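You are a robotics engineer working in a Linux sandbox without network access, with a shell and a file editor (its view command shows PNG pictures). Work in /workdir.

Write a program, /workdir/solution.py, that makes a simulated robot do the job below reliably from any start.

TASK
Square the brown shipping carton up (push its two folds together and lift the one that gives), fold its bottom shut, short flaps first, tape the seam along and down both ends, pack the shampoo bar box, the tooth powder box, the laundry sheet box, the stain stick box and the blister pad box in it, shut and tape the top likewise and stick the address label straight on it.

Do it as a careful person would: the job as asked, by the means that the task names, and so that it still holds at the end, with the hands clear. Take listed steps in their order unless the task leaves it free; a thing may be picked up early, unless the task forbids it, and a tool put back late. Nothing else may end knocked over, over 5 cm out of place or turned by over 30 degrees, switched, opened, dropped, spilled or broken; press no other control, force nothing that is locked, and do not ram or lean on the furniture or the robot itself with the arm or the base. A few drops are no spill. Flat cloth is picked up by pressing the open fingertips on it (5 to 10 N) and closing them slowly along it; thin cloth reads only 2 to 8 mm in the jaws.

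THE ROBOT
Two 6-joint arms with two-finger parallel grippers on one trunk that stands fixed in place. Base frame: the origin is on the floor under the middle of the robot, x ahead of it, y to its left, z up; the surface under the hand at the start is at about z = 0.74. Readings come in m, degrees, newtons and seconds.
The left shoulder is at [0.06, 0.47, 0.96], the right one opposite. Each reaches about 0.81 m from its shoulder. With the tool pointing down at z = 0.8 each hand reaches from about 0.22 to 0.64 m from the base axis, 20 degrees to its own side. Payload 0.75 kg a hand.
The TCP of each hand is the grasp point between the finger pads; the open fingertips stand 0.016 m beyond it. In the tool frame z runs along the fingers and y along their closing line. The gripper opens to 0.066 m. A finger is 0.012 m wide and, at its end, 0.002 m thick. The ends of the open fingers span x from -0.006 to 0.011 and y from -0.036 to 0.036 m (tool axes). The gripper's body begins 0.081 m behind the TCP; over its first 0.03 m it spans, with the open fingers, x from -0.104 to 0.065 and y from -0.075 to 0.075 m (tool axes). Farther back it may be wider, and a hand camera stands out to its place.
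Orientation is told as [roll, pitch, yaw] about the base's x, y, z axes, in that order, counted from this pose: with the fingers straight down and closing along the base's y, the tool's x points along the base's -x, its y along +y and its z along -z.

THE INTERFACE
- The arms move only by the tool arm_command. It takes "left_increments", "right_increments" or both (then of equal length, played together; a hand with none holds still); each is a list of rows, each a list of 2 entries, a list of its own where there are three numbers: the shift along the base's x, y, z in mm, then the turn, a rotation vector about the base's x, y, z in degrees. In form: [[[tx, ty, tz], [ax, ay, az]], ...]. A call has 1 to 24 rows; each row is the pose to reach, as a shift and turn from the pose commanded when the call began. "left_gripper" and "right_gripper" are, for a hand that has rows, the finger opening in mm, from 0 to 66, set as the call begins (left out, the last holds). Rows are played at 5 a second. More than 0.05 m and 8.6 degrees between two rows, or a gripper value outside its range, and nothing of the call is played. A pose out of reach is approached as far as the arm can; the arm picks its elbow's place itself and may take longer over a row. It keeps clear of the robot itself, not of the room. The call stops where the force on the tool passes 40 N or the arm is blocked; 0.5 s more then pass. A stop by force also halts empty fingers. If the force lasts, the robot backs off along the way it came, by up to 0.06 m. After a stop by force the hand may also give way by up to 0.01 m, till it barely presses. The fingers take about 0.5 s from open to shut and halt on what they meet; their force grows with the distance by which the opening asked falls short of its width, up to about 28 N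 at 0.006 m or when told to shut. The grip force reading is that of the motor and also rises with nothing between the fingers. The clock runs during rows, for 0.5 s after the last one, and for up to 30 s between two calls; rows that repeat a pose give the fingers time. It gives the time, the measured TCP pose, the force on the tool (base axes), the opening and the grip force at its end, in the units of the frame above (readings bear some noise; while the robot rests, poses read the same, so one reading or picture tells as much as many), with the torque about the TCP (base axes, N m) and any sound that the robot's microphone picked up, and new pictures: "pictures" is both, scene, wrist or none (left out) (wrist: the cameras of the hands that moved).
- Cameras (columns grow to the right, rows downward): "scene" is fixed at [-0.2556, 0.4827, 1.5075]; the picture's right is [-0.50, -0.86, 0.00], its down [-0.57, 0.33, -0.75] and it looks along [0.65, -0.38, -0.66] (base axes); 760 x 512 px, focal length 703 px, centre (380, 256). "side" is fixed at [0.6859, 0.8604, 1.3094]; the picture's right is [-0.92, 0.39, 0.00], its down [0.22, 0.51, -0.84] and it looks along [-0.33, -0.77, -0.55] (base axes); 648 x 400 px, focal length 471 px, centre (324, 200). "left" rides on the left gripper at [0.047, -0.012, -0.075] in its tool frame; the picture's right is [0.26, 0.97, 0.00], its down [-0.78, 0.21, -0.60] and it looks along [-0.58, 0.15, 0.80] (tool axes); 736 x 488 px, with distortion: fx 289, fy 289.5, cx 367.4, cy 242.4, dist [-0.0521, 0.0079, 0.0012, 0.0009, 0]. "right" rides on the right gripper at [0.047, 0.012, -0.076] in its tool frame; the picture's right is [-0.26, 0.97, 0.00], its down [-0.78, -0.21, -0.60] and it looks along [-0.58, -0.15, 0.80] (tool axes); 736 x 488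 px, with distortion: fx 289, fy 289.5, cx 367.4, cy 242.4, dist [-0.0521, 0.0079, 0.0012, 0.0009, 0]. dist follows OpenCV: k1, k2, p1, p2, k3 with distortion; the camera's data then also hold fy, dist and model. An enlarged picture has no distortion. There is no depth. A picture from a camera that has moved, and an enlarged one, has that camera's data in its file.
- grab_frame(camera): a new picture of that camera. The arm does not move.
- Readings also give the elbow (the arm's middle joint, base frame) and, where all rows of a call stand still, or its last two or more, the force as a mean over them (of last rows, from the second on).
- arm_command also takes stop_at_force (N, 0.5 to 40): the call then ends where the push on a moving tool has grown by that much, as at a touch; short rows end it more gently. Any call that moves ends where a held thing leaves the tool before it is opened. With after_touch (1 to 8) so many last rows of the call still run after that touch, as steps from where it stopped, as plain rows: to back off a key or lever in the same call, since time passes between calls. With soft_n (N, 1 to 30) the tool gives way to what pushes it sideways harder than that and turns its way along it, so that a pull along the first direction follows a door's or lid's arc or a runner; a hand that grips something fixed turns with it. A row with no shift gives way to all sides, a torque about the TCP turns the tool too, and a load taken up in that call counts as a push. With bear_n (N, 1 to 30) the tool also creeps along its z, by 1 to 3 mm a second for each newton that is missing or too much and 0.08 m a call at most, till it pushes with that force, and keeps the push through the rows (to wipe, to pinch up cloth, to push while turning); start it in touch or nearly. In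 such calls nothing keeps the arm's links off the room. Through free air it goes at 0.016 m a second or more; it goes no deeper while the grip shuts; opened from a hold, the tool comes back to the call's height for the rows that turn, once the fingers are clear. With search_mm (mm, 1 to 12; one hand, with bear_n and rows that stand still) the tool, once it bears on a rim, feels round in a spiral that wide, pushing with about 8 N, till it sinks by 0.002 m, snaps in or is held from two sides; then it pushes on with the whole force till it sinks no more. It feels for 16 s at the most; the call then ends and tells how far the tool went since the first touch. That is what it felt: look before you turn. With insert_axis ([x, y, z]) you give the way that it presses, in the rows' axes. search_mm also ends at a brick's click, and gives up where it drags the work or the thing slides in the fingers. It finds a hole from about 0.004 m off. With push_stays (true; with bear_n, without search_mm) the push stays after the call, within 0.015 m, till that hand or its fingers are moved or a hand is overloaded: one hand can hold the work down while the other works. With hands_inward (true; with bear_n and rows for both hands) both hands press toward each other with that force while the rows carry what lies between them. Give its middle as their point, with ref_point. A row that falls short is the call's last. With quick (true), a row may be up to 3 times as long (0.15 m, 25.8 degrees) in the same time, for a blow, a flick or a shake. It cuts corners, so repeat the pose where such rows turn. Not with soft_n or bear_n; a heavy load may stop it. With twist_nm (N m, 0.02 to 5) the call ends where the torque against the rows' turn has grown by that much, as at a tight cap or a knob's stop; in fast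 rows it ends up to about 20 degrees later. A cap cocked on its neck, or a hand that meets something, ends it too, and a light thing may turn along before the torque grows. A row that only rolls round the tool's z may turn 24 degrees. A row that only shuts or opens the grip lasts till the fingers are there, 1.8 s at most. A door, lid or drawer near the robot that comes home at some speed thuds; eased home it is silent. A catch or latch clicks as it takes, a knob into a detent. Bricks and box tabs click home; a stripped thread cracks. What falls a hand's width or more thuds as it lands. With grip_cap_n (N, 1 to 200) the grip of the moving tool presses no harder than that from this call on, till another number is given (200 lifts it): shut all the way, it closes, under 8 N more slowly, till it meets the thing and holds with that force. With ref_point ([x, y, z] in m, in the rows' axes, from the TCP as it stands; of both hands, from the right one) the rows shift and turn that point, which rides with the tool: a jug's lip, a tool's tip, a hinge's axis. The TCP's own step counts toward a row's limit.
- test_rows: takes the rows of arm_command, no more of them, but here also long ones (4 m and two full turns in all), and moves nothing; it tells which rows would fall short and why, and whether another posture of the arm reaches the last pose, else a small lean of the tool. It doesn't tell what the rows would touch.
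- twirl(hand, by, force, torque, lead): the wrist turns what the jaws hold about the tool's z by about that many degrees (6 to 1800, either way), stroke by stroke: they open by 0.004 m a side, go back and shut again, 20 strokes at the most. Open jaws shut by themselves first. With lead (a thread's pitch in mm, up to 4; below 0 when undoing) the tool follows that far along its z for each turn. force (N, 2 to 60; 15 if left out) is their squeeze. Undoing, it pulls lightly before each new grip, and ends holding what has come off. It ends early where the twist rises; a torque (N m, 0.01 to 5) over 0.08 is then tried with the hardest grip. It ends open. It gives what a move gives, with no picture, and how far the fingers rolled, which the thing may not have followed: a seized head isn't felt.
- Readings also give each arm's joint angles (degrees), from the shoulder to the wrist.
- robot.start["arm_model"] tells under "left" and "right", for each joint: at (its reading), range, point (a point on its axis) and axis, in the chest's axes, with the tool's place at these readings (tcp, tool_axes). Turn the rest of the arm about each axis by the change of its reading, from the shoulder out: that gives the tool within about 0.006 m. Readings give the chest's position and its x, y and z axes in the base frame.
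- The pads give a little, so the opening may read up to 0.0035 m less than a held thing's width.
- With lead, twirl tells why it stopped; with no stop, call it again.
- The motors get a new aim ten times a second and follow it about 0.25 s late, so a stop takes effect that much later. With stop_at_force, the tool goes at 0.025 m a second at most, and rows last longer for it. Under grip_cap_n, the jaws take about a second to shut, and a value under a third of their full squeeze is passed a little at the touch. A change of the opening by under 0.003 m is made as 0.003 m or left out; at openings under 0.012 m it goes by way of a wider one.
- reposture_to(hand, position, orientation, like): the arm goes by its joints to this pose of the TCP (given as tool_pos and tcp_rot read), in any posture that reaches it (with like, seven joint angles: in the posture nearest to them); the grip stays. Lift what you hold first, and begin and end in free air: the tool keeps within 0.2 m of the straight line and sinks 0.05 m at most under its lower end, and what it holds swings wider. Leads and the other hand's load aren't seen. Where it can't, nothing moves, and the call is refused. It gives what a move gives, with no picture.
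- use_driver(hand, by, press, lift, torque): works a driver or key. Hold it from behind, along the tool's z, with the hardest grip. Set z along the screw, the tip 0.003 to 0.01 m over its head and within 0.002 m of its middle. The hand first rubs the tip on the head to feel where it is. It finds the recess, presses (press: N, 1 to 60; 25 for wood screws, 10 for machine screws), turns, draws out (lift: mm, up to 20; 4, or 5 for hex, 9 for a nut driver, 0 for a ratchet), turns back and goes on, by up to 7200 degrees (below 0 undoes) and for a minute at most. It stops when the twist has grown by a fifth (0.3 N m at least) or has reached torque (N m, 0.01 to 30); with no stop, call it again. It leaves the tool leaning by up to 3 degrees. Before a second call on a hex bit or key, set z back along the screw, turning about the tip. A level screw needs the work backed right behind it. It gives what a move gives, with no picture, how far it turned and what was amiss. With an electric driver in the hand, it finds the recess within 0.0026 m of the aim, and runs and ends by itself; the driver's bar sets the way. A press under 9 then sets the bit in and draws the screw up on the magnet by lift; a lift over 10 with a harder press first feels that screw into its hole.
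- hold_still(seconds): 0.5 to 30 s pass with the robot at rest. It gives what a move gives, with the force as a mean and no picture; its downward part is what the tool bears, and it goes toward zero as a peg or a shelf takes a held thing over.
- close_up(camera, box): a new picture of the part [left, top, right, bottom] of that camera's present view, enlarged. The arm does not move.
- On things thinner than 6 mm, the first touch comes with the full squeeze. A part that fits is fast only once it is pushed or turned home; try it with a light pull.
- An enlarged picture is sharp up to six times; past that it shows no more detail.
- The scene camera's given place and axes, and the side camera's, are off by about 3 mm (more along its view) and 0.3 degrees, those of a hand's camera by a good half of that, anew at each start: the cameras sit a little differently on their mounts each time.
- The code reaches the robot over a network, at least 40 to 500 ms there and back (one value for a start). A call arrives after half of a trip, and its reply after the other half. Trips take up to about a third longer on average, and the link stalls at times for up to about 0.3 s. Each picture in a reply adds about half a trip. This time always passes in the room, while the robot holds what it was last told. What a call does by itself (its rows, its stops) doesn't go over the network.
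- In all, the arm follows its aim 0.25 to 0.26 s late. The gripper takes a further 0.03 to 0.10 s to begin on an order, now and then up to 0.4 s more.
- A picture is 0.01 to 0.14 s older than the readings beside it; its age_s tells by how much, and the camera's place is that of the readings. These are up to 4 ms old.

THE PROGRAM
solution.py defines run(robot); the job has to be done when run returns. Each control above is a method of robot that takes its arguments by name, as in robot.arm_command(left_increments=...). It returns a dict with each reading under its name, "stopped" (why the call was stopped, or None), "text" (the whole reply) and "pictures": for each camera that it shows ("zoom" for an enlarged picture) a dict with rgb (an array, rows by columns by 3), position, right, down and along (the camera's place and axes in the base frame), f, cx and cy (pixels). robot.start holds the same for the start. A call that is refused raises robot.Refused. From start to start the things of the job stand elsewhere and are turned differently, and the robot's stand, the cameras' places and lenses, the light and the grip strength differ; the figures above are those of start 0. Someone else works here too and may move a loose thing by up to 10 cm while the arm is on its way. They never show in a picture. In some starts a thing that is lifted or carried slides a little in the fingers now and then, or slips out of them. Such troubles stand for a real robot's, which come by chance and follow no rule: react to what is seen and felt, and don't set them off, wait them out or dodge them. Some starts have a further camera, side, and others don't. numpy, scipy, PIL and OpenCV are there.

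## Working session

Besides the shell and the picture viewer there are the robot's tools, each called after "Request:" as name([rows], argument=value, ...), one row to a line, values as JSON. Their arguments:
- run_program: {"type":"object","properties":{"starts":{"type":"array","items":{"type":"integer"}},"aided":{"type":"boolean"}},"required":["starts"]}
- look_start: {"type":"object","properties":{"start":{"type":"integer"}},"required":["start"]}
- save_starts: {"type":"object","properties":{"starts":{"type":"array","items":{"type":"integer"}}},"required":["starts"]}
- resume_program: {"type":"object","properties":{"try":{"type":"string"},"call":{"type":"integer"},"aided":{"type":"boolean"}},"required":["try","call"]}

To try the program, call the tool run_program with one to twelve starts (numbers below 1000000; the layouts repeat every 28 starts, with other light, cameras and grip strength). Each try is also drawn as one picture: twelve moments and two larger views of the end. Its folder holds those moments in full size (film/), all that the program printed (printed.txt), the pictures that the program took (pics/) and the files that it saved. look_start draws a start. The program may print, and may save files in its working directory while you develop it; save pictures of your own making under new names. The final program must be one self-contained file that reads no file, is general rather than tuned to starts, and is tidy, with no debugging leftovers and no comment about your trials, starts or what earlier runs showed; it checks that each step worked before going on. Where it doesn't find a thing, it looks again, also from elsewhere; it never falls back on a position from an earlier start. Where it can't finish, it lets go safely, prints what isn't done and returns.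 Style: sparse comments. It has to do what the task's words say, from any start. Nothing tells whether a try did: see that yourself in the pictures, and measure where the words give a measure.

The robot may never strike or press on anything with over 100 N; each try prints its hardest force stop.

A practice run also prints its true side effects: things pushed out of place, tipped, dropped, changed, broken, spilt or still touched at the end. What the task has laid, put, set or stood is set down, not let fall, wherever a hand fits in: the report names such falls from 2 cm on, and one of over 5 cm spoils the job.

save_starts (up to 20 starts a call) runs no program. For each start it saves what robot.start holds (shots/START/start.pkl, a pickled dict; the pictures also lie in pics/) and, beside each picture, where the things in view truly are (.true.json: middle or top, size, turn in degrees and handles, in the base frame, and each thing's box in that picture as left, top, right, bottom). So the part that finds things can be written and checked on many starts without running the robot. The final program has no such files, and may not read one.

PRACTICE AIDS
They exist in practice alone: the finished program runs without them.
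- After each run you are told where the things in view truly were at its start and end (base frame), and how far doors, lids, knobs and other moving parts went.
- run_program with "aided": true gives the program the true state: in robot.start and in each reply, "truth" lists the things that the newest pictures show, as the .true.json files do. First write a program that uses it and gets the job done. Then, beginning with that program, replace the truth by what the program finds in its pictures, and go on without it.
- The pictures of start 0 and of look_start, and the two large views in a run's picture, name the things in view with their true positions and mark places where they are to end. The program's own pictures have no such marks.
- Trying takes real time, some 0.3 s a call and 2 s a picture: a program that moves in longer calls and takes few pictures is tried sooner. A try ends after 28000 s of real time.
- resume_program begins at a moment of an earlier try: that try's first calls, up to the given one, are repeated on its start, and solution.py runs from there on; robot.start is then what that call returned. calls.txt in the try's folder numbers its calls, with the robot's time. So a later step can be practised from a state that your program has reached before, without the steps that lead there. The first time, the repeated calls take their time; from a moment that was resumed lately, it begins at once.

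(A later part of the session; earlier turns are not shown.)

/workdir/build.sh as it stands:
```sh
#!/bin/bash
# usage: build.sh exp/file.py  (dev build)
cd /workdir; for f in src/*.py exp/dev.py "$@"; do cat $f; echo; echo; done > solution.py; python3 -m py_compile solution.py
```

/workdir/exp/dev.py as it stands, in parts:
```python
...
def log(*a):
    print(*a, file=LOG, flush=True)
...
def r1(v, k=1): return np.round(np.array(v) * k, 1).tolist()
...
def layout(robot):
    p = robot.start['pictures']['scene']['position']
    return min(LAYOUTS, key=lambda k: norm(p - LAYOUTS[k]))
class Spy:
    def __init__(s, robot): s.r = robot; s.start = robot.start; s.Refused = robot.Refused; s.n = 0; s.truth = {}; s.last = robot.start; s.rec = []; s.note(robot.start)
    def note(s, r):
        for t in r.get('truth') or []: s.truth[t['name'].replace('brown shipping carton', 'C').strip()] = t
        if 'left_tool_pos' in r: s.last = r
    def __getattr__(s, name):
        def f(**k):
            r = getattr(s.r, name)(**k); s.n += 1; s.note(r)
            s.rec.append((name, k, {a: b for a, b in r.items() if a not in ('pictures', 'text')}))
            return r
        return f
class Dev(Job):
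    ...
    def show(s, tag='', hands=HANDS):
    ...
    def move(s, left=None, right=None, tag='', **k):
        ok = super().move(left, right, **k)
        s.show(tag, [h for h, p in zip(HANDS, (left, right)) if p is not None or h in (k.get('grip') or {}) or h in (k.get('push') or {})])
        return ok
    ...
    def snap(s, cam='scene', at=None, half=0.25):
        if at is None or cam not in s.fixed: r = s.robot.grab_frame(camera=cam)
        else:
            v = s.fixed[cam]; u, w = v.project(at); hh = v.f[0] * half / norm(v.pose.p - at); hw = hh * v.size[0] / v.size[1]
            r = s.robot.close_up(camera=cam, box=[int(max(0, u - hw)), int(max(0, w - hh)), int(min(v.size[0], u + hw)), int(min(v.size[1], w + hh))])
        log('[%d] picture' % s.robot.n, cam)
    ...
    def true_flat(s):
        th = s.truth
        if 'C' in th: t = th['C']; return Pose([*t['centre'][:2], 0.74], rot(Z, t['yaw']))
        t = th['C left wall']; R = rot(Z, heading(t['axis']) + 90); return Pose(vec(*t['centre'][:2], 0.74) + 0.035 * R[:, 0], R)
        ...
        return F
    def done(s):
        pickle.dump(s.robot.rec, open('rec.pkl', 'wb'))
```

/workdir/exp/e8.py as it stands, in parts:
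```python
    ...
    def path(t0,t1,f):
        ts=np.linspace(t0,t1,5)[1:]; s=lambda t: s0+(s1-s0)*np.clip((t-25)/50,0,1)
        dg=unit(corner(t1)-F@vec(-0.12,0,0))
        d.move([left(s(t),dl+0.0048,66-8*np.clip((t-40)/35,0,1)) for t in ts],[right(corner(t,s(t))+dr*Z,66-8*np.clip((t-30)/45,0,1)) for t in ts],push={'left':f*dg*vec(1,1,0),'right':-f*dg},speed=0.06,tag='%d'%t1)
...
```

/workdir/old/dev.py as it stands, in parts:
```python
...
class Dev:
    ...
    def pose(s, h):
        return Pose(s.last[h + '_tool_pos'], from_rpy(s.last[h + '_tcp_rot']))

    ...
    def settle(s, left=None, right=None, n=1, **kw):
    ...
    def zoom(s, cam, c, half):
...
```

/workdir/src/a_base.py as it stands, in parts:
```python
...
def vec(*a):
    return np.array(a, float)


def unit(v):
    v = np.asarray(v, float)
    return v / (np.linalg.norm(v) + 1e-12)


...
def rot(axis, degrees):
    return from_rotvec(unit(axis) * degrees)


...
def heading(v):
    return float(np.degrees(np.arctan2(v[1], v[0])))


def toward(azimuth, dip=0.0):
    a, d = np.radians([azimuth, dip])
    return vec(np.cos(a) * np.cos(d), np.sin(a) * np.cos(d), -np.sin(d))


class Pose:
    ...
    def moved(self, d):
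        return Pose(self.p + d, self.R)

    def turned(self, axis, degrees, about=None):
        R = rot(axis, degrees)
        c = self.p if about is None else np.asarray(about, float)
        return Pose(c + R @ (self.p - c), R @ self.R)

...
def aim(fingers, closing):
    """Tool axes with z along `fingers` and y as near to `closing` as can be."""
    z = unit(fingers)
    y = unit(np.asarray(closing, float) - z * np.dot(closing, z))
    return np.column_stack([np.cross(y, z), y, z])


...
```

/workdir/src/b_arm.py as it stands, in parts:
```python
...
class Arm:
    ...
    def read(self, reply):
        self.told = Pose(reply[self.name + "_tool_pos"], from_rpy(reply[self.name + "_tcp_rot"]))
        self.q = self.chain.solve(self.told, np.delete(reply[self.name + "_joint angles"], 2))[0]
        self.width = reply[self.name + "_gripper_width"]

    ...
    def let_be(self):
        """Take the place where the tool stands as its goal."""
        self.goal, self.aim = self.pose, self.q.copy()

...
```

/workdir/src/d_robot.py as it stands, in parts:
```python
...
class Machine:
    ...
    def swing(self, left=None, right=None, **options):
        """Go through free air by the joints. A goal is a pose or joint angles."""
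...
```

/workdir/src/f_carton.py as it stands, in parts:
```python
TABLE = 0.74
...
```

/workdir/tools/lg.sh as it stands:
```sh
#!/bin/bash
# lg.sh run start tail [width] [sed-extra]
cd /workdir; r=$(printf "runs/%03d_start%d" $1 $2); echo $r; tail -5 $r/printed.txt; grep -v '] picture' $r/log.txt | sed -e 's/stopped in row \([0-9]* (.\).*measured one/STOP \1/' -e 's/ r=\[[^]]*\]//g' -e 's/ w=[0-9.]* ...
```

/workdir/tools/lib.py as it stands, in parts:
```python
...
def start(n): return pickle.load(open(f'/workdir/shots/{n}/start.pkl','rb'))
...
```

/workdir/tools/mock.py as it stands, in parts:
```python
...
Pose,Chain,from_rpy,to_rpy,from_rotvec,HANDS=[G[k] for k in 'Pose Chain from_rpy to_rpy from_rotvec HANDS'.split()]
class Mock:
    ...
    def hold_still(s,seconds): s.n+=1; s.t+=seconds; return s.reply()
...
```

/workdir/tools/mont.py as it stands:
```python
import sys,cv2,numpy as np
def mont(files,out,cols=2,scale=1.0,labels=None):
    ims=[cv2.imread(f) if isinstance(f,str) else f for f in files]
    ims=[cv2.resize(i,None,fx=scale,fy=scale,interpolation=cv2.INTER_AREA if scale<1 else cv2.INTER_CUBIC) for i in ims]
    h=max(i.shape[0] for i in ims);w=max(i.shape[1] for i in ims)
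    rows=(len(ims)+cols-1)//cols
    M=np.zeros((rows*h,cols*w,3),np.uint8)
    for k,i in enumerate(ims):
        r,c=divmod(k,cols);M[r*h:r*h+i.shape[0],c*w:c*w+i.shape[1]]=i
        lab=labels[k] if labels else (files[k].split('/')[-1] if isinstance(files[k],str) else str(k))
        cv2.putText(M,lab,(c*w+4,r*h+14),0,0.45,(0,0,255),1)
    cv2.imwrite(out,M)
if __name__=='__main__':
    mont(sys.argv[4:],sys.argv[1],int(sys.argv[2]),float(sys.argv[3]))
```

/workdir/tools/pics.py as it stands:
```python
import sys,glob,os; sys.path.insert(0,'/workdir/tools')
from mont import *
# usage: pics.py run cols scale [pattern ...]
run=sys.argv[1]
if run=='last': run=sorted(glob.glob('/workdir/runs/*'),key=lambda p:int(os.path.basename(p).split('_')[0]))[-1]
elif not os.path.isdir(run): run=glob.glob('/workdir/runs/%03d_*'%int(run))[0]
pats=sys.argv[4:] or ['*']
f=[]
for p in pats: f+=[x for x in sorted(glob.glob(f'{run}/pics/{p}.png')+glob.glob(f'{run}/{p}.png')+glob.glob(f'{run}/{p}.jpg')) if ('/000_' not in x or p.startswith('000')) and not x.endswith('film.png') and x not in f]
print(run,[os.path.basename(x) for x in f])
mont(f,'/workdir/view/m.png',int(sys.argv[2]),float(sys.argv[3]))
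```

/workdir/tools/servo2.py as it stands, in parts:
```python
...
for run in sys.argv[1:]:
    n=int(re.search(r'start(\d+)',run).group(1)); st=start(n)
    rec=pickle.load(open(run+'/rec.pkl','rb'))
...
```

```bash
cd /workdir; tools/lg.sh 17 12 38 190; tools/lg.sh 17 9 38 190 | head -18; python3 tools/pics.py 17 3 0.55 '*zoom*' >/dev/null; python3 - <<'E'
import sys,glob; sys.path.insert(0,'/workdir/tools')
from mont import *
f=[]
for s in (12,9): f+=sorted(glob.glob(f'/workdir/runs/017_start{s}/pics/*zoom.png'))
mont(f,'/workdir/view/m.png',3,0.6)
E
```

```text
runs/017_start12
[21] touch t=35.9 | l [463 248 757] d=[-0.5 0.3 4.6] F=[-13 8 18] | r [457 -195 761] d=[1.2 9.3 6.6] F=[-6 -1 13] # lw=2.0 C=[460 105 742]/-91/0
dz [1.6, 3.5]
[22] t=37.1 | l [463 247 758] d=[-0.7 0.1 -0.4] F=[8 -2 -6] | r [456 -201 765] d=[0.4 3.3 0.1] F=[8 5 -3] # lw=2.0 C=[460 105 742]/-91/0
[23] t=37.9 | l [465 248 759] d=[1.2 0.8 0.2] F=[-1 1 -5] | r [454 -203 765] d=[-1.6 2.1 0.7] F=[-8 -2 6] # lw=2.0 C=[460 105 742]/-91/0
[24] t=38.7 | l [464 247 759] d=[0.2 -0.5 0.9] F=[7 -1 -5] | r [454 -202 765] d=[-1.9 2.3 0.2] F=[-6 0 9] # lw=2.0 C=[460 105 742]/-91/0
[25] in 8.0 t=40.1 | l [465 241 757] d=[1.5 4.9 -0.1] F=[-8 6 6] | r [457 -200 762] d=[0.6 -3.5 -2.2] F=[-8 -4 5] # lw=2.0 C=[460 105 742]/-91/0
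[26] p3 t=41.1 | l [460 226 758] d=[-3.9 -9.9 0.0] F=[-2 1 3] | r [453 -194 762] d=[-2.8 3.2 -2.3] F=[-6 -3 3] # lw=2.0 C=[461 94 742]/-92/0
heights [4.6, 5.7]
[27] lift t=42.5 | r [453 -194 782] d=[-3.2 2.5 -4.5] F=[3 1 -5] # lw=2.0 C=[461 94 742]/-92/0
[28] p6 t=43.5 | l [456 221 757] d=[-7.5 -15.6 -0.2] F=[-7 3 2] | r [449 -185 785] d=[-7.2 11.3 -1.2] F=[3 1 -5] # lw=2.0 C=[462 88 742]/-92/0
[29] p9 t=44.5 | l [453 214 758] d=[-10.7 -22.7 0.3] F=[-2 2 2] | r [444 -178 787] d=[-12.3 18.9 0.5] F=[3 1 -4] # lw=2.0 C=[462 80 742]/-93/0
[30] p12 t=45.5 | l [448 205 758] d=[-15.6 -31.1 0.7] F=[-2 2 0] | r [438 -170 788] d=[-17.5 26.8 1.2] F=[0 0 -4] # lw=2.0 C=[459 72 742]/-92/0
[31] p15 t=46.5 | l [444 198 759] d=[-19.7 -37.9 0.9] F=[-4 3 0] | r [435 -163 790] d=[-20.9 34.2 3.2] F=[2 3 -4] # lw=2.0 C=[457 66 742]/-92/0
[33] down t=48.4 | l [462 232 757] d=[-1.4 -4.7 -0.3] F=[2 -2 2] | r [455 -198 763] d=[-1.1 -1.6 -4.0] F=[0 0 3] # lw=2.0 C=[457 66 742]/-92/0
[34] t=49.6 | l [464 246 759] d=[0.2 -1.1 0.2] F=[7 -3 -6] | r [455 -206 766] d=[-0.8 -1.7 -2.0] F=[8 5 -4] # lw=2.0 C=[457 66 742]/-92/0
[35] t=50.3 | l [463 248 759] d=[-0.2 1.0 0.0] F=[0 0 -3] | r [457 -207 767] d=[1.4 -2.2 -0.2] F=[-1 0 -4] # lw=2.0 C=[457 66 742]/-92/0
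[36] t=51.1 | l [464 247 759] d=[0.2 -0.1 0.1] F=[-3 2 3] | r [456 -206 767] d=[0.5 -0.8 -0.2] F=[10 3 -5] # lw=2.0 C=[457 66 742]/-92/0
[37] in 11.0 t=52.5 | l [464 244 757] d=[0.8 8.1 -0.4] F=[-13 8 11] | r [456 -198 766] d=[0.4 -1.1 -1.2] F=[-7 -3 2] # lw=2.0 C=[457 66 742]/-92/0
[38] p3 t=53.5 | l [465 242 758] d=[1.9 5.2 -0.1] F=[-7 9 9] | r [452 -188 768] d=[-4.0 8.5 0.1] F=[-4 -3 2] # lw=2.0 C=[457 66 742]/-92/0
heights [4.3, 11.2]
[39] lift t=54.9 | r [452 -189 791] d=[-3.6 8.2 1.1] F=[2 2 -5] # lw=2.0 C=[457 66 742]/-92/0
[40] p6 t=55.9 | l [454 219 757] d=[-9.4 -17.0 -0.6] F=[-5 2 2] | r [448 -182 791] d=[-7.8 14.8 1.8] F=[1 0 -4] # lw=2.0 C=[457 66 742]/-92/0
[41] p9 t=57.0 | l [451 213 757] d=[-13.0 -23.7 -0.1] F=[-1 1 1] | r [443 -174 792] d=[-13.1 22.4 2.0] F=[-1 0 -4] # lw=2.0 C=[457 66 742]/-92/0
[42] p12 t=58.0 | l [447 205 758] d=[-16.9 -31.2 0.0] F=[-3 2 0] | r [437 -167 792] d=[-18.5 29.6 2.0] F=[0 -1 -4] # lw=2.0 C=[457 66 742]/-92/0
[43] p15 t=59.0 | l [443 198 758] d=[-20.9 -37.9 0.8] F=[-4 2 0] | r [432 -159 793] d=[-23.6 37.9 3.7] F=[-1 -1 -5] # lw=2.0 C=[457 65 742]/-92/0
[45] down t=60.9 | l [456 222 757] d=[-7.4 -14.1 -0.3] F=[-1 -6 4] | r [455 -195 768] d=[-0.9 1.7 -1.9] F=[2 0 3] # lw=2.0 C=[457 65 742]/-92/0
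[46] t=62.1 | l [464 247 758] d=[0.3 -0.6 -0.6] F=[8 -4 -7] | r [456 -204 764] d=[0.1 0.3 -2.1] F=[2 2 2] # lw=2.0 C=[457 65 742]/-92/0
[47] t=63.0 | l [463 248 758] d=[-1.1 0.7 -0.2] F=[9 -3 -5] | r [456 -206 766] d=[0.4 -1.1 0.4] F=[7 4 -6] # lw=2.0 C=[457 65 742]/-92/0
[48] t=63.9 | l [464 249 757] d=[0.0 1.7 -1.3] F=[-10 4 7] | r [455 -205 766] d=[-0.8 0.1 -0.2] F=[-6 -2 2] # lw=2.0 C=[457 65 742]/-92/0
[49] in 9.4 t=65.3 | l [466 245 758] d=[2.5 8.8 -0.0] F=[-12 9 10] | r [456 -197 765] d=[-0.4 -0.4 -0.8] F=[-7 -3 3] # lw=2.0 C=[457 65 742]/-92/0
[50] p3 t=66.2 | l [460 227 758] d=[-3.2 -9.2 0.4] F=[-3 1 3] | r [450 -188 766] d=[-5.4 8.9 0.4] F=[-4 -2 2] # lw=2.0 C=[457 65 742]/-92/0
heights [4.9, 9.9]
[51] lift t=67.6 | r [452 -189 790] d=[-4.4 8.0 1.7] F=[4 2 -4] # lw=2.0 C=[457 65 742]/-92/0
[52] p6 t=68.7 | l [457 221 758] d=[-6.1 -15.1 0.1] F=[-6 3 2] | r [446 -181 790] d=[-9.5 16.2 2.5] F=[0 0 -5] # lw=2.0 C=[457 65 742]/-92/0
[53] p9 t=69.6 | l [452 213 758] d=[-11.2 -23.7 0.5] F=[-1 1 1] | r [442 -173 791] d=[-13.8 23.6 3.2] F=[3 1 -5] # lw=2.0 C=[457 65 742]/-92/0
[54] p12 t=70.7 | l [448 205 758] d=[-16.0 -31.3 0.2] F=[0 0 0] | r [437 -164 793] d=[-19.1 32.3 4.9] F=[4 2 -5] # lw=2.0 C=[457 65 742]/-92/0
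[55] p15 t=71.7 | l [443 199 757] d=[-20.3 -37.1 -0.2] F=[-4 3 -1] | r [433 -157 795] d=[-23.3 39.7 6.8] F=[1 -1 -4] # lw=2.0 C=[457 64 742]/-92/0
[57] down t=73.7 | l [463 233 757] d=[-0.5 -3.8 -0.3] F=[6 -4 2] | r [454 -195 768] d=[-1.8 1.8 0.1] F=[2 0 3] # lw=2.0 C=[457 64 742]/-92/0
runs/017_start9
[21] touch t=36.2 | l [476 267 758] d=[-0.7 -0.7 5.1] F=[-10 6 15] | r [422 -181 760] d=[-0.3 -0.2 5.3] F=[-14 -14 25] # lw=2.0 C=[463 126 742]/-97/0
dz [2.0, 2.2]
[22] t=37.4 | l [476 267 758] d=[-1.3 -0.8 -1.0] F=[7 -3 -4] | r [422 -182 762] d=[-0.5 -1.1 -3.6] F=[7 4 -5] # lw=2.0 C=[463 126 742]/-97/0
[23] t=38.4 | l [478 269 759] d=[0.8 1.1 -0.2] F=[-1 0 -5] | r [423 -180 766] d=[0.5 1.1 0.5] F=[0 0 -6] # lw=2.0 C=[463 126 742]/-97/0
[24] t=39.2 | l [477 268 759] d=[-0.3 0.6 -0.1] F=[8 -1 -5] | r [419 -181 765] d=[-2.7 0.6 -0.3] F=[7 4 -4] # lw=2.0 C=[463 126 742]/-97/0
[25] in 9.4 t=40.7 | l [476 257 758] d=[0.1 0.6 0.2] F=[-6 3 2] | r [423 -174 765] d=[-0.4 -1.1 -0.1] F=[-6 -4 2] # lw=2.0 C=[463 126 742]/-97/0
[26] p3 t=41.8 | l [477 257 758] d=[0.8 0.1 0.2] F=[-3 4 5] | r [423 -174 766] d=[-0.5 -0.6 0.5] F=[-7 -8 3] # lw=2.0 C=[462 127 742]/-97/0
heights [4.7, 9.9]
[27] lift t=43.2 | r [417 -166 787] d=[-5.8 6.8 -0.1] F=[1 0 -5] # lw=2.0 C=[462 123 742]/-97/0
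[28] p6 t=44.3 | l [468 240 758] d=[-7.6 -16.4 0.1] F=[-2 0 2] | r [414 -160 790] d=[-8.6 13.6 3.1] F=[1 0 -5] # lw=2.0 C=[462 108 742]/-98/0
[29] p9 t=45.3 | l [465 234 758] d=[-10.8 -23.0 -0.1] F=[-4 2 1] | r [410 -153 791] d=[-13.0 19.7 3.9] F=[1 0 -4] # lw=2.0 C=[461 100 742]/-99/0
[30] p12 t=46.4 | l [460 224 758] d=[-15.9 -32.4 0.3] F=[-6 3 1] | r [407 -148 793] d=[-15.8 25.5 5.4] F=[1 0 -4] # lw=2.0 C=[460 90 742]/-100/0
[31] p15 t=47.5 | l [456 217 759] d=[-20.0 -40.0 0.5] F=[-3 4 0] | r [403 -141 794] d=[-19.6 31.8 6.9] F=[0 2 -5] # lw=2.0 C=[458 82 742]/-99/0
[33] down t=49.6 | l [469 241 758] d=[-7.2 -16.3 -0.1] F=[2 -6 2] | r [419 -168 769] d=[-4.1 5.1 1.7] F=[-1 0 7] # lw=2.0 C=[456 81 746]/-98/2
[34] t=50.8 | l [477 268 759] d=[-0.3 0.5 -0.5] F=[7 -2 -6] | r [420 -175 769] d=[-1.9 6.2 5.1] F=[5 6 -1] # lw=2.0 C=[454 77 746]/-98/2
[35] t=51.7 | l [478 268 760] d=[0.9 0.5 0.5] F=[5 0 -6] | r [421 -175 768] d=[-0.8 6.1 4.6] F=[-10 -2 16] # lw=2.0 C=[454 77 746]/-98/2
[36] t=52.6 | l [477 267 760] d=[-0.2 -0.4 1.3] F=[-3 1 2] | r [421 -175 768] d=[-0.6 6.0 4.4] F=[-6 2 21] # lw=2.0 C=[454 77 746]/-98/2
```

View /workdir/view/m.png

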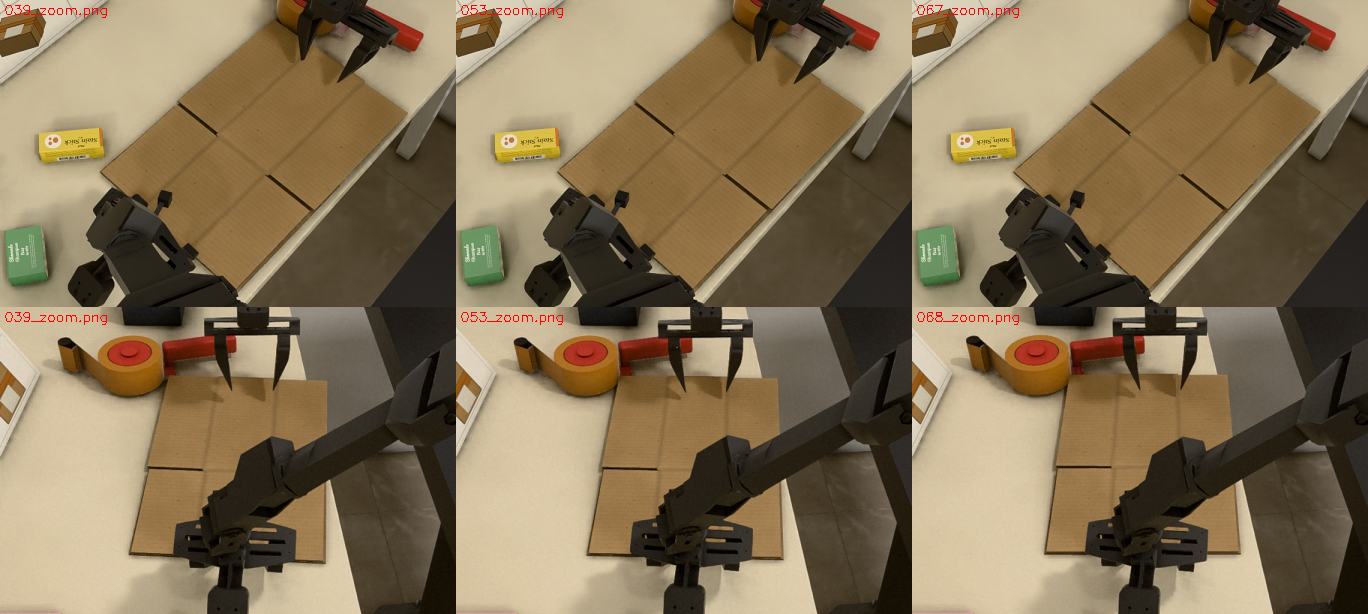

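```bash
cd /workdir; grep -H '^cal' runs/01[457]*/log.txt | cut -c1-170; for s in 9 12 5 21; do tail -1 runs/017_start$s/log.txt | cut -c1-40; done; tools/lg.sh 17 21 44 170 | head -12;  tools/lg.sh 17 5 44 170 | head -12
```

```text
runs/014_start12/log.txt:cal [1.5, -2.6, 0.0] -0.1 0.84 [[-0.6, -0.5, -0.2, 2.9, -1.1, -0.8], [1.3, 0.7, -0.2, -2.6, -0.6, 4.3]]
runs/014_start15/log.txt:cal [-10.7, 8.2, 0.0] 0.7 0.92 [[-0.2, -0.5, 0.3, -2.6, 3.0, -1.8], [0.6, -0.9, 0.3, 1.3, -1.1, 0.7]]
runs/014_start23/log.txt:cal [-2.0, -0.9, 0.0] -0.5 0.92 [[0.1, -0.3, -0.1, 0.8, -0.3, -2.1], [1.5, -0.7, 0.2, -4.6, 0.0, 1.8]]
runs/014_start9/log.txt:cal [-3.8, -2.4, 0.0] -0.4 0.9 [[-0.6, -0.8, 0.3, 3.3, -0.3, 0.8], [1.5, -0.6, 0.3, -4.6, 0.4, -1.4]]
runs/015_start2/log.txt:cal [1.7, 0.7, 0.0] -0.4 0.96 [[-1.0, -0.4, 0.3, 3.1, -1.9, 1.7], [1.5, -0.4, -0.2, -3.4, -0.8, 2.0]]
runs/015_start22/log.txt:cal [1.8, 2.6, 0.0] -0.3 0.93 [[1.1, -0.3, 0.1, -2.8, -1.7, 1.7], [-0.0, -0.5, -0.4, 0.9, -0.8, 5.3]]
runs/015_start26/log.txt:cal [-2.5, -5.7, 0.0] -0.0 0.92 [[-0.2, -0.5, -0.4, 3.2, -0.8, 1.6], [-0.9, -0.9, 0.5, 1.4, 1.1, -0.3]]
runs/015_start5/log.txt:cal [-1.1, -1.5, 0.0] -0.4 0.9 [[-0.3, -0.5, -0.2, 2.4, -0.8, 1.9], [-2.0, -1.1, 0.3, 5.0, 0.8, 2.2]]
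runs/017_start12/log.txt:cal [1.2, -3.0, 0.0] -0.1 0.83 [[-0.6, -0.5, -0.2, 2.9, -1.1, -0.7], [1.3, 0.6, -0.1, -2.7, -0.6, 4.5]]
runs/017_start21/log.txt:cal [-5.8, 4.7, 0.0] 0.4 0.92 [[0.6, -0.6, 0.5, -3.5, 0.8, 2.1], [0.2, -1.2, 0.8, 1.0, -1.5, 1.6]]
runs/017_start5/log.txt:cal [-0.6, -1.4, 0.0] -0.4 0.89 [[-0.3, -0.4, -0.2, 2.4, -0.8, 1.9], [-2.1, -1.1, 0.3, 5.0, 0.8, 2.2]]
runs/017_start9/log.txt:cal [-3.6, -2.6, 0.0] -0.5 0.9 [[-0.6, -0.9, 0.4, 3.3, -0.3, 0.8], [1.4, -0.6, 0.3, -4.6, 0.4, -1.4]]
[57] down t=76.4 rt=252  | l [467 235 75
[57] down t=73.7 rt=217  | l [463 233 75
[57] down t=77.1 rt=251  | l [384 206 75
[57] down t=82.3 rt=271  | l [431 348 75
runs/017_start21
[15] t=29.7 | l [409 391 871] d=[-0.9 1.4 -0.1] F=[8 1 -3] | r [444 -57 833] d=[0.0 -0.1 -3.1] F=[-7 -7 0] # lw=2.0 C=[431 182 742]/-86/0
[16] t=31.3 | r [444 -56 770] d=[-0.4 0.1 0.1] F=[2 2 6] # lw=2.0 C=[431 182 746]/-86/2
[17] press t=32.6 | r [444 -55 771] d=[0.5 1.1 4.6] F=[0 -1 16] # lw=2.0 C=[431 182 746]/-86/2
[18] drag t=34.5 | r [454 -19 772] d=[13.7 -7.9 5.0] F=[-9 -14 13] # lw=2.0 C=[440 217 746]/-86/2
[19] t=35.8 | r [439 -9 804] d=[-1.6 2.1 -1.3] F=[9 9 -4] # lw=2.0 C=[444 219 742]/-88/0
[20] t=38.0 | l [431 369 763] d=[-2.5 0.3 -0.3] F=[-2 1 2] | r [450 -84 766] d=[0.7 -1.0 -2.8] F=[-1 -1 3] # lw=2.0 C=[444 219 742]/-88/0
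[21] touch t=39.7 | l [433 365 756] d=[-0.5 -4.4 3.3] F=[-7 1 14] | r [450 -84 762] d=[0.8 -0.7 7.8] F=[-17 -16 21] # lw=2.0 C=[444 219 742]/-88/0
dz [0.2, 4.7]
[22] t=41.0 | l [431 366 757] d=[-1.6 -3.0 -0.2] F=[7 0 -6] | r [449 -84 763] d=[0.6 -1.4 -3.4] F=[8 6 -5] # lw=2.0 C=[444 219 742]/-88/0
[23] t=41.9 | l [433 371 758] d=[0.1 2.1 0.4] F=[0 0 -5] | r [449 -82 767] d=[0.1 0.8 0.9] F=[2 1 -6] # lw=2.0 C=[444 219 742]/-88/0
[24] t=42.9 | l [434 371 758] d=[1.1 1.8 0.4] F=[-4 0 2] | r [450 -84 766] d=[0.7 -1.1 -0.0] F=[-8 -6 2] # lw=2.0 C=[444 219 742]/-88/0
runs/017_start5
[15] t=28.1 | l [372 240 871] d=[0.1 1.2 -1.0] F=[7 -3 -1] | r [347 -207 833] d=[0.4 0.3 -3.0] F=[6 6 -3] # lw=2.0 C=[361 37 742]/-93/0
[16] t=29.7 | r [345 -207 767] d=[-1.5 1.1 -2.2] F=[1 0 4] # lw=2.0 C=[361 37 746]/-94/2
[17] press t=30.9 | r [346 -206 768] d=[-0.5 1.8 1.3] F=[0 -2 20] # lw=2.0 C=[361 37 746]/-94/2
[18] drag t=32.8 | r [355 -169 768] d=[6.7 -5.8 1.3] F=[-5 -10 15] # lw=2.0 C=[370 74 746]/-93/2
[19] t=34.0 | r [349 -161 803] d=[0.7 1.5 -2.6] F=[1 1 -6] # lw=2.0 C=[373 75 742]/-95/0
[20] t=36.0 | l [384 219 762] d=[-1.4 1.0 -2.0] F=[-3 1 3] | r [345 -231 768] d=[-1.1 0.7 -1.1] F=[-2 -1 8] # lw=2.0 C=[373 75 742]/-95/0
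[21] touch t=37.7 | l [386 218 756] d=[1.3 -0.3 3.8] F=[-9 8 17] | r [351 -226 762] d=[5.3 6.3 7.1] F=[-11 -6 24] # lw=2.0 C=[373 75 742]/-95/0
dz [0.8, 4.1]
[22] t=38.9 | l [385 219 756] d=[0.4 0.3 -1.4] F=[5 -3 -6] | r [345 -231 764] d=[-0.5 0.9 -3.4] F=[4 4 -7] # lw=2.0 C=[373 75 742]/-95/0
[23] t=39.8 | l [385 219 757] d=[-0.4 0.4 -0.5] F=[7 -3 -6] | r [346 -232 768] d=[0.3 -0.4 0.1] F=[6 3 -6] # lw=2.0 C=[373 75 742]/-95/0
[24] t=40.8 | l [385 218 758] d=[-0.4 -0.2 -0.2] F=[-2 1 -4] # lw=2.0 C=[373 75 742]/-95/0
```

```bash
cd /workdir; python3 - <<'E'
import glob,re
C={}
for f in sorted(glob.glob('runs/01[457]*/log.txt')):
    n=int(re.search(r'start(\d+)',f).group(1))
    l=[x for x in open(f) if x.startswith('cal')][0]
    m=re.match(r'cal (\[.*?\]) (\S+) (\S+) (.*)',l); C[n]=(eval(m.group(1)),float(m.group(2)),eval(m.group(4)))
s=open('exp/dev.py').read()
s=s.replace("class Spy:","CAL = %r\nclass Spy:"%C,1)
s=s.replace("    def done(s):","""    def cached(s, n):
        dp, dy, offs = CAL[n]
        for a, o in zip(s.arms.values(), offs): a.offset = vec(*o); a.let_be()
        s.err = (vec(*dp) / 1000, dy)
        return s.flat()
    def flat(s):
        F = s.true_flat()
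        return F.moved(s.err[0]).turned(Z, s.err[1])
    def done(s):""")
open('exp/dev.py','w').write(s)
E
cat > exp/e8.py <<'E'
def tip_at(p,R,x=0.0025,y=0): return Pose(p-R@vec(x,y,0.016),R)
def opening(d,F,heights,top,slide=None):
    L,Rt=d.left,d.right; e,a=F.R[:,0],F.R[:,1]
    def tool(dirn,dip,closing,xside):
        R=aim(toward(heading(dirn),dip),closing)
        return R if R[:,0]@xside>0 else R@rot(Z,180)
    look=lambda: d.snap('scene',F@vec(0.05,0,0.07),0.22)
    left=lambda s,h,dip=66: tip_at(F@vec(-0.12+s,0,h),tool(e,dip,a,e),0.0075)
    sy=-np.sign(tool(-e,70,Z,-a)[2,1])
    right=lambda p,dip=78: tip_at(p,tool(-e,dip,Z,-a),0.0025,sy*0.0325)
    Rt.point=vec(0.0025,sy*0.0325,0.016)
    corner=lambda th,s=0: F@vec(0.12+s+0.17*np.cos(np.radians(th)),0,0.0035+0.17*np.sin(np.radians(th)))
    d.swing(left(-0.012,0.09),right(corner(0,0.006)+0.09*Z))
    d.move(left(-0.012,0.014),right(corner(0,0.006)+0.012*Z),speed=0.1)
    d.move(left(-0.012,0.001),right(corner(0,0.006)-0.0055*Z),speed=0.02,tag='touch')
    dl=(L.pose@vec(-0.0025,0,0.016))[2]-TABLE; dr=(Rt.pose@Rt.point)[2]-TABLE-0.0004; log('dz',r1([dl,dr],1000))
    for h in heights:
        d.move(left(-0.012,dl+0.0055),right(corner(0,0.006)+(dr+h-0.0035)*Z),speed=0.03); d.settle(L,Rt,within=0.001,tries=1)
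        d.move(left(-0.001,dl+0.0045),right(corner(0,0.0)+(dr+h-0.0035)*Z),speed=0.02,tag='in %.1f'%(h*1000))
        d.move(push={'left':7*e-2*Z,'right':-7*e},tag='p7')
        log('heights',r1([(L.pose@vec(0.0075,0,0.016))[2]-TABLE-dl,(Rt.pose@Rt.point)[2]-TABLE-dr],1000))
        d.move(right=Rt.goal.moved(0.024*Z-0.003*e),speed=0.04,tag='lift')
        for f in (10,13,16):
            if d.theta>5: break
            d.move(push={'left':f*e-2*Z,'right':-f*e},tag='p%d'%f)
        look()
        if d.theta>5 or d.mock: break
        d.move(right=Rt.goal.moved(-0.022*Z),push={'left':4*e,'right':-4*e},speed=0.03,tag='down')
        d.move(push={'left':0,'right':0})
        F=d.flat(); e,a=F.R[:,0],F.R[:,1]
    else: return
    s0=(L.pose@vec(0.0075,0,0.016)-F@vec(-0.12,0,0))@e
    s1=float(np.clip((corner(90)[1]+0.10)/-e[1],0.02,0.15))
    def path(t0,t1,f):
        ts=np.linspace(t0,t1,5)[1:]; s=lambda t: s0+(s1-s0)*np.clip((t-25)/50,0,1)
        dg=unit(corner(t1)-F@vec(-0.12,0,0))
        d.move([left(s(t),dl+0.0048,66-8*np.clip((t-40)/35,0,1)) for t in ts],[right(corner(t,s(t))+dr*Z,78-18*np.clip((t-20)/55,0,1)) for t in ts],push={'left':f*dg*vec(1,1,0),'right':-f*dg},speed=0.06,tag='%d'%t1)
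    path(11,30,4); path(30,55,3.5); path(55,78,3); look()
    hold=lambda th: right(corner(th,s1)+dr*Z,60)
    d.move(right=hold(79),push={'right':-1.5*e-5*Z},tag='press')
    d.move(left=L.goal.moved(-0.03*e+0.01*Z),push={'left':0},speed=0.04,tag='left off')
    d.move(left=L.goal.moved(-0.12*e+0.15*Z),speed=0.12); look()
    last=79
    for t in sorted({90,min(105,top),min(120,top),top}):
        d.move(right=[hold(x) for x in np.linspace(last,t,4)[1:]],push={'right':-0.5*e-4*Z},speed=0.05,tag='%d'%t); last=t
    look()
    for k in range(8):
        t=last-14
        d.move(right=[hold(x).moved(0.001*Z) for x in np.linspace(last,t,4)[1:]],push={'right':0},speed=0.05,tag='back %d'%t); last=t
        if t<40 or d.theta>t+15: break
    d.move(right=Rt.goal.moved(0.04*e+0.01*Z),speed=0.04,tag='off')
    d.move(right=Rt.goal.moved(0.02*e+0.08*Z),speed=0.08,tag='off'); look()
    d.robot.hold_still(seconds=3); d.show('end',[])
def run(robot):
    d=Dev(robot); n=layout(robot); log(time.strftime('%H:%M:%S'),n)
    try:
        F=d.cached(n)
        opening(d,F,*{9:((0.0094,0.008,0.011),90),12:((0.008,0.011,0.0094),110),5:((0.011,0.0094,0.008),130),22:((0.0094,0.011,0.008),150)}[n])
    finally: d.done()
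E
./build.sh exp/e8.py; python3 tools/mock.py 9 12 5 22
```

```text
start 9 calls 30 t 44
start 12 calls 34 t 51
start 5 calls 36 t 55
start 22 calls 37 t 58
```

Request:
run_program(starts=[9,12,5,22], aided=true)

```text
start 9: the program ran to its end; ended at 53 s after 37 calls; force stops 0; side effects: wj carton back is still touched; picture: runs/018_start9/film.png
truly, at the start (base frame, m): brown shipping carton middle [0.447, 0.091, 0.742], turned -94.0 degrees; shampoo bar box middle [0.374, 0.376, 0.757], turned -178.0 degrees; brown shipping carton inside top [0.402, 0.095, 0.828], turned -94.0 degrees; tooth powder box middle [0.51, 0.356, 0.758], turned -23.0 degrees; laundry sheet box middle [0.598, 0.466, 0.755], turned 5.0 degrees; stain stick box middle [0.545, 0.561, 0.756], turned -170.0 degrees; blister pad box middle [0.732, 0.308, 0.753], turned -6.0 degrees; address label middle [0.538, -0.456, 0.815], turned -97.0 degrees; brown shipping carton back bottom flap middle [0.34, -0.071, 0.752], turned to 0.0 degrees (shut 90.0, open 0.0); brown shipping carton right bottom flap middle [0.341, -0.106, 0.745], turned to -0.0 degrees (shut 90.0, open 0.0); brown shipping carton front bottom flap middle [0.353, 0.098, 0.742], turned to 0.0 degrees (shut 90.0, open 0.0); brown shipping carton back wall middle [0.434, -0.078, 0.752], turned to 178.0 degrees (shut 90.0, open 0.0); brown shipping carton left bottom flap middle [0.36, 0.133, 0.749], turned to 0.0 degrees (shut 90.0, open 0.0); brown shipping carton left wall middle [0.449, 0.126, 0.749], turned to 2.0 degrees (shut 90.0, open 0.0); brown shipping carton back top flap middle [0.527, -0.085, 0.752], turned to 0.0 degrees (shut 90.0, open 0.0); brown shipping carton front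 top flap middle [0.54, 0.084, 0.742], turned to 0.0 degrees (shut 90.0, open 0.0)
truly, at the end (base frame, m): brown shipping carton middle [0.348, -0.023, 0.745], turned -74.0 degrees; shampoo bar box middle [0.374, 0.376, 0.757], turned -178.0 degrees; brown shipping carton inside top [0.305, -0.037, 0.832], turned -74.0 degrees; tooth powder box middle [0.51, 0.356, 0.758], turned -23.0 degrees; laundry sheet box middle [0.598, 0.466, 0.755], turned 5.0 degrees; stain stick box middle [0.545, 0.561, 0.756], turned -170.0 degrees; blister pad box middle [0.732, 0.308, 0.753], turned -6.0 degrees; address label middle [0.538, -0.456, 0.815], turned -97.0 degrees; brown shipping carton back wall middle [0.394, -0.186, 0.751], turned to 178.0 degrees (shut 90.0, open 0.0); brown shipping carton right bottom flap middle [0.317, -0.244, 0.743], turned to 0.5 degrees (shut 90.0, open 0.0); brown shipping carton left wall middle [0.339, 0.011, 0.753], turned to 2.0 degrees (shut 90.0, open 0.0); brown shipping carton back bottom flap middle [0.304, -0.212, 0.75], turned to -0.2 degrees (shut 90.0, open 0.0); brown shipping carton back top flap middle [0.485, -0.161, 0.752], turned to -1.3 degrees (shut 90.0, open 0.0); brown shipping carton left top flap middle [0.425, 0.035, 0.754], turned to 0.3 degrees (shut 90.0, open 0.0); brown shipping carton left bottom flap middle [0.252, -0.013, 0.753], turned to -0.0 degrees (shut 90.0, open 0.0); brown shipping carton front top flap middle [0.439, 0.003, 0.746], turned to -0.0 degrees (shut 90.0, open 0.0)
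truly, parts that move: brown shipping carton back bottom flap turns from 90 (shut) to 0 (open) degrees: 0 at the start, -0.2 to 0 on the way, -0.2 at the end; brown shipping carton right bottom flap turns from 90 (shut) to 0 (open) degrees: -0 at the start, -0 to 0.5 on the way, 0.5 at the end; brown shipping carton front bottom flap turns from 90 (shut) to 0 (open) degrees: 0 at the start, 0 to 0.4 on the way, 0.4 at the end; brown shipping carton back wall turns from 90 (shut) to 0 (open) degrees: 178 at the start, 178 to 178 on the way, 178 at the end; brown shipping carton left bottom flap turns from 90 (shut) to 0 (open) degrees: 0 at the start, 0 to 0 on the way, -0 at the end; brown shipping carton left wall turns from 90 (shut) to 0 (open) degrees: 2 at the start, 2 to 2 on the way, 2 at the end; brown shipping carton back top flap turns from 90 (shut) to 0 (open) degrees: 0 at the start, -2.6 to 0 on the way, -1.3 at the end; brown shipping carton front top flap turns from 90 (shut) to 0 (open) degrees: 0 at the start, 0 to 0 on the way, -0 at the end

start 12: the program ran to its end; ended at 46 s after 36 calls; force stops 0; side effects: wj carton is still touched; wj carton back is still touched; picture: runs/018_start12/film.png
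truly, at the start (base frame, m): brown shipping carton middle [0.463, 0.098, 0.742], turned -92.0 degrees; shampoo bar box middle [0.571, 0.346, 0.757], turned -37.0 degrees; brown shipping carton inside top [0.418, 0.1, 0.828], turned -92.0 degrees; tooth powder box middle [0.416, 0.4, 0.758], turned -170.0 degrees; laundry sheet box middle [0.71, 0.352, 0.755], turned 110.0 degrees; stain stick box middle [0.655, 0.18, 0.756], turned 49.0 degrees; blister pad box middle [0.606, 0.454, 0.753], turned -45.0 degrees; address label middle [0.613, -0.43, 0.815], turned -90.0 degrees; brown shipping carton back bottom flap middle [0.362, -0.068, 0.752], turned to 0.0 degrees (shut 90.0, open 0.0); brown shipping carton back wall middle [0.456, -0.072, 0.752], turned to 178.0 degrees (shut 90.0, open 0.0); brown shipping carton front bottom flap middle [0.369, 0.102, 0.742], turned to 0.0 degrees (shut 90.0, open 0.0); brown shipping carton left bottom flap middle [0.375, 0.137, 0.749], turned to 0.0 degrees (shut 90.0, open 0.0); brown shipping carton back top flap middle [0.55, -0.076, 0.752], turned to 0.0 degrees (shut 90.0, open 0.0); brown shipping carton left wall middle [0.464, 0.133, 0.749], turned to 2.0 degrees (shut 90.0, open 0.0); brown shipping carton front top flap middle [0.557, 0.094, 0.742], turned to 0.0 degrees (shut 90.0, open 0.0); brown shipping carton left top flap middle [0.554, 0.129, 0.749], turned to 0.0 degrees (shut 90.0, open 0.0)
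truly, at the end (base frame, m): brown shipping carton middle [0.432, 0.011, 0.742], turned -85.0 degrees; shampoo bar box middle [0.571, 0.346, 0.757], turned -37.0 degrees; brown shipping carton inside top [0.388, 0.007, 0.829], turned -85.0 degrees; tooth powder box middle [0.416, 0.4, 0.758], turned -170.0 degrees; laundry sheet box middle [0.71, 0.352, 0.755], turned 110.0 degrees; stain stick box middle [0.655, 0.18, 0.756], turned 49.0 degrees; blister pad box middle [0.606, 0.454, 0.753], turned -45.0 degrees; address label middle [0.613, -0.43, 0.815], turned -90.0 degrees; brown shipping carton back wall middle [0.446, -0.159, 0.751], turned to 178.0 degrees (shut 90.0, open 0.0); brown shipping carton left wall middle [0.43, 0.046, 0.749], turned to 2.0 degrees (shut 90.0, open 0.0); brown shipping carton back top flap middle [0.54, -0.151, 0.751], turned to 0.0 degrees (shut 90.0, open 0.0); red tape gun middle [0.524, -0.338, 0.769], turned 12.0 degrees; brown shipping carton left top flap middle [0.519, 0.053, 0.749], turned to 0.0 degrees (shut 90.0, open 0.0); brown shipping carton back bottom flap middle [0.353, -0.166, 0.751], turned to 0.0 degrees (shut 90.0, open 0.0); brown shipping carton left bottom flap middle [0.34, 0.039, 0.749], turned to 0.0 degrees (shut 90.0, open 0.0); brown shipping carton front top flap middle [0.526, 0.018, 0.742], turned to -0.0 degrees (shut 90.0, open 0.0)
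truly, parts that move: brown shipping carton back bottom flap turns from 90 (shut) to 0 (open) degrees: 0 at the start, 0 to 0 on the way, 0 at the end; brown shipping carton back wall turns from 90 (shut) to 0 (open) degrees: 178 at the start, 178 to 178 on the way, 178 at the end; brown shipping carton front bottom flap turns from 90 (shut) to 0 (open) degrees: 0 at the start, 0 to 0 on the way, 0 at the end; brown shipping carton left bottom flap turns from 90 (shut) to 0 (open) degrees: 0 at the start, 0 to 0 on the way, 0 at the end; brown shipping carton back top flap turns from 90 (shut) to 0 (open) degrees: 0 at the start, 0 to 0 on the way, 0 at the end; brown shipping carton left wall turns from 90 (shut) to 0 (open) degrees: 2 at the start, 2 to 2 on the way, 2 at the end; brown shipping carton front top flap turns from 90 (shut) to 0 (open) degrees: 0 at the start, 0 to 0 on the way, -0 at the end; brown shipping carton left top flap turns from 90 (shut) to 0 (open) degrees: 0 at the start, 0 to 0 on the way, 0 at the end

start 5: the program ran to its end; ended at 66 s after 45 calls; force stops 0; side effects: none; picture: runs/018_start5/film.png
truly, at the start (base frame, m): brown shipping carton middle [0.361, 0.037, 0.742], turned -93.0 degrees; shampoo bar box middle [0.392, 0.432, 0.757], turned -22.0 degrees; brown shipping carton inside top [0.316, 0.04, 0.828], turned -93.0 degrees; tooth powder box middle [0.272, 0.453, 0.758], turned 14.0 degrees; laundry sheet box middle [0.365, 0.311, 0.755], turned 123.0 degrees; stain stick box middle [0.636, 0.083, 0.756], turned 31.0 degrees; blister pad box middle [0.552, 0.203, 0.753], turned -8.0 degrees; address label middle [0.627, -0.489, 0.815], turned -102.0 degrees; brown shipping carton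 left wall middle [0.363, 0.072, 0.749], turned to 2.0 degrees (shut 90.0, open 0.0); brown shipping carton left top flap middle [0.452, 0.067, 0.749], turned to 0.0 degrees (shut 90.0, open 0.0); brown shipping carton left bottom flap middle [0.273, 0.077, 0.749], turned to 0.0 degrees (shut 90.0, open 0.0); brown shipping carton back bottom flap middle [0.257, -0.127, 0.752], turned to 0.0 degrees (shut 90.0, open 0.0); brown shipping carton back wall middle [0.351, -0.132, 0.752], turned to 178.0 degrees (shut 90.0, open 0.0); brown shipping carton front top flap middle [0.454, 0.032, 0.742], turned to 0.0 degrees (shut 90.0, open 0.0); brown shipping carton front bottom flap middle [0.267, 0.043, 0.742], turned to 0.0 degrees (shut 90.0, open 0.0); brown shipping carton back top flap middle [0.444, -0.138, 0.752], turned to 0.0 degrees (shut 90.0, open 0.0)
truly, at the end (base frame, m): brown shipping carton middle [0.346, 0.068, 0.742], turned -89.0 degrees; shampoo bar box middle [0.392, 0.432, 0.757], turned -22.0 degrees; brown shipping carton inside top [0.301, 0.067, 0.828], turned -89.0 degrees; tooth powder box middle [0.272, 0.453, 0.758], turned 14.0 degrees; laundry sheet box middle [0.365, 0.311, 0.755], turned 123.0 degrees; stain stick box middle [0.636, 0.083, 0.756], turned 31.0 degrees; blister pad box middle [0.552, 0.203, 0.753], turned -8.0 degrees; address label middle [0.627, -0.489, 0.815], turned -102.0 degrees; red tape gun middle [0.406, -0.342, 0.769], turned 3.0 degrees; brown shipping carton left wall middle [0.345, 0.107, 0.771], turned to 17.6 degrees (shut 90.0, open 0.0); brown shipping carton left bottom flap middle [0.255, 0.105, 0.771], turned to 0.1 degrees (shut 90.0, open 0.0); brown shipping carton left top flap middle [0.435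, 0.109, 0.771], turned to 0.3 degrees (shut 90.0, open 0.0); brown shipping carton right wall middle [0.35, -0.134, 0.768], turned to 17.6 degrees (shut 90.0, open 0.0); brown shipping carton back wall middle [0.35, -0.094, 0.797], turned to 162.4 degrees (shut 90.0, open 0.0); brown shipping carton right top flap middle [0.44, -0.132, 0.768], turned to 0.0 degrees (shut 90.0, open 0.0); brown shipping carton right bottom flap middle [0.26, -0.136, 0.767], turned to -0.1 degrees (shut 90.0, open 0.0)
truly, parts that move: brown shipping carton left wall turns from 90 (shut) to 0 (open) degrees: 2 at the start, 2 to 78.7 on the way, 17.6 at the end; brown shipping carton left top flap turns from 90 (shut) to 0 (open) degrees: 0 at the start, 0 to 0.3 on the way, 0.3 at the end; brown shipping carton left bottom flap turns from 90 (shut) to 0 (open) degrees: 0 at the start, 0 to 0.1 on the way, 0.1 at the end; brown shipping carton back bottom flap turns from 90 (shut) to 0 (open) degrees: 0 at the start, 0 to 0 on the way, -0 at the end; brown shipping carton back wall turns from 90 (shut) to 0 (open) degrees: 178 at the start, 101.3 to 178 on the way, 162.4 at the end; brown shipping carton front top flap turns from 90 (shut) to 0 (open) degrees: 0 at the start, 0 to 0.6 on the way, 0.6 at the end; brown shipping carton front bottom flap turns from 90 (shut) to 0 (open) degrees: 0 at the start, 0 to 0.5 on the way, 0.5 at the end; brown shipping carton back top flap turns from 90 (shut) to 0 (open) degrees: 0 at the start, 0 to 0.1 on the way, 0.1 at the end

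start 22: the program ran to its end; ended at 59 s after 35 calls; force stops 0; side effects: none; picture: runs/018_start22/film.png
truly, at the start (base frame, m): brown shipping carton middle [0.402, 0.041, 0.742], turned -86.0 degrees; shampoo bar box middle [0.338, 0.303, 0.757], turned 49.0 degrees; brown shipping carton inside top [0.358, 0.038, 0.828], turned -86.0 degrees; tooth powder box middle [0.333, 0.446, 0.758], turned 85.0 degrees; laundry sheet box middle [0.433, 0.28, 0.755], turned -88.0 degrees; stain stick box middle [0.668, 0.173, 0.756], turned 108.0 degrees; blister pad box middle [0.568, 0.31, 0.753], turned -175.0 degrees; address label middle [0.563, -0.48, 0.815], turned -90.0 degrees; brown shipping carton back bottom flap middle [0.319, -0.134, 0.752], turned to 0.0 degrees (shut 90.0, open 0.0); brown shipping carton front bottom flap middle [0.309, 0.035, 0.742], turned to 0.0 degrees (shut 90.0, open 0.0); brown shipping carton right bottom flap middle [0.326, -0.169, 0.745], turned to -0.0 degrees (shut 90.0, open 0.0); brown shipping carton left bottom flap middle [0.31, 0.07, 0.749], turned to 0.0 degrees (shut 90.0, open 0.0); brown shipping carton back wall middle [0.413, -0.128, 0.752], turned to 178.0 degrees (shut 90.0, open 0.0); brown shipping carton left wall middle [0.4, 0.076, 0.749], turned to 2.0 degrees (shut 90.0, open 0.0); brown shipping carton right wall middle [0.415, -0.164, 0.745], turned to 2.0 degrees (shut 90.0, open 0.0); brown shipping carton left top flap middle [0.49, 0.082, 0.749], turned to 0.0 degrees (shut 90.0, open 0.0)
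truly, at the end (base frame, m): brown shipping carton middle [0.384, 0.088, 0.742], turned -86.0 degrees; shampoo bar box middle [0.338, 0.303, 0.757], turned 49.0 degrees; brown shipping carton inside top [0.339, 0.085, 0.828], turned -86.0 degrees; tooth powder box middle [0.333, 0.446, 0.758], turned 85.0 degrees; laundry sheet box middle [0.433, 0.28, 0.755], turned -88.0 degrees; stain stick box middle [0.668, 0.173, 0.756], turned 108.0 degrees; blister pad box middle [0.568, 0.31, 0.753], turned -175.0 degrees; address label middle [0.563, -0.48, 0.815], turned -90.0 degrees; red tape gun middle [0.467, -0.341, 0.769], turned 10.0 degrees; brown shipping carton left wall middle [0.381, 0.129, 0.775], turned to 20.4 degrees (shut 90.0, open 0.0); brown shipping carton left top flap middle [0.471, 0.135, 0.775], turned to 0.1 degrees (shut 90.0, open 0.0); brown shipping carton left bottom flap middle [0.291, 0.123, 0.775], turned to 0.1 degrees (shut 90.0, open 0.0); brown shipping carton right wall middle [0.397, -0.112, 0.771], turned to 20.3 degrees (shut 90.0, open 0.0); brown shipping carton back wall middle [0.394, -0.071, 0.805], turned to 159.7 degrees (shut 90.0, open 0.0); brown shipping carton right top flap middle [0.487, -0.106, 0.771], turned to -0.1 degrees (shut 90.0, open 0.0); brown shipping carton back top flap middle [0.488, -0.064, 0.805], turned to 0.1 degrees (shut 90.0, open 0.0)
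truly, parts that move: brown shipping carton back bottom flap turns from 90 (shut) to 0 (open) degrees: 0 at the start, 0 to 0.1 on the way, 0.1 at the end; brown shipping carton front bottom flap turns from 90 (shut) to 0 (open) degrees: 0 at the start, 0 to 1 on the way, 1 at the end; brown shipping carton right bottom flap turns from 90 (shut) to 0 (open) degrees: -0 at the start, -0 to 0.2 on the way, 0.2 at the end; brown shipping carton left bottom flap turns from 90 (shut) to 0 (open) degrees: 0 at the start, 0 to 0.1 on the way, 0.1 at the end; brown shipping carton back wall turns from 90 (shut) to 0 (open) degrees: 178 at the start, 100.6 to 178 on the way, 159.7 at the end; brown shipping carton left wall turns from 90 (shut) to 0 (open) degrees: 2 at the start, 2 to 79.4 on the way, 20.4 at the end; brown shipping carton right wall turns from 90 (shut) to 0 (open) degrees: 2 at the start, 2 to 79.4 on the way, 20.3 at the end; brown shipping carton left top flap turns from 90 (shut) to 0 (open) degrees: 0 at the start, 0 to 0.1 on the way, 0.1 at the end
```

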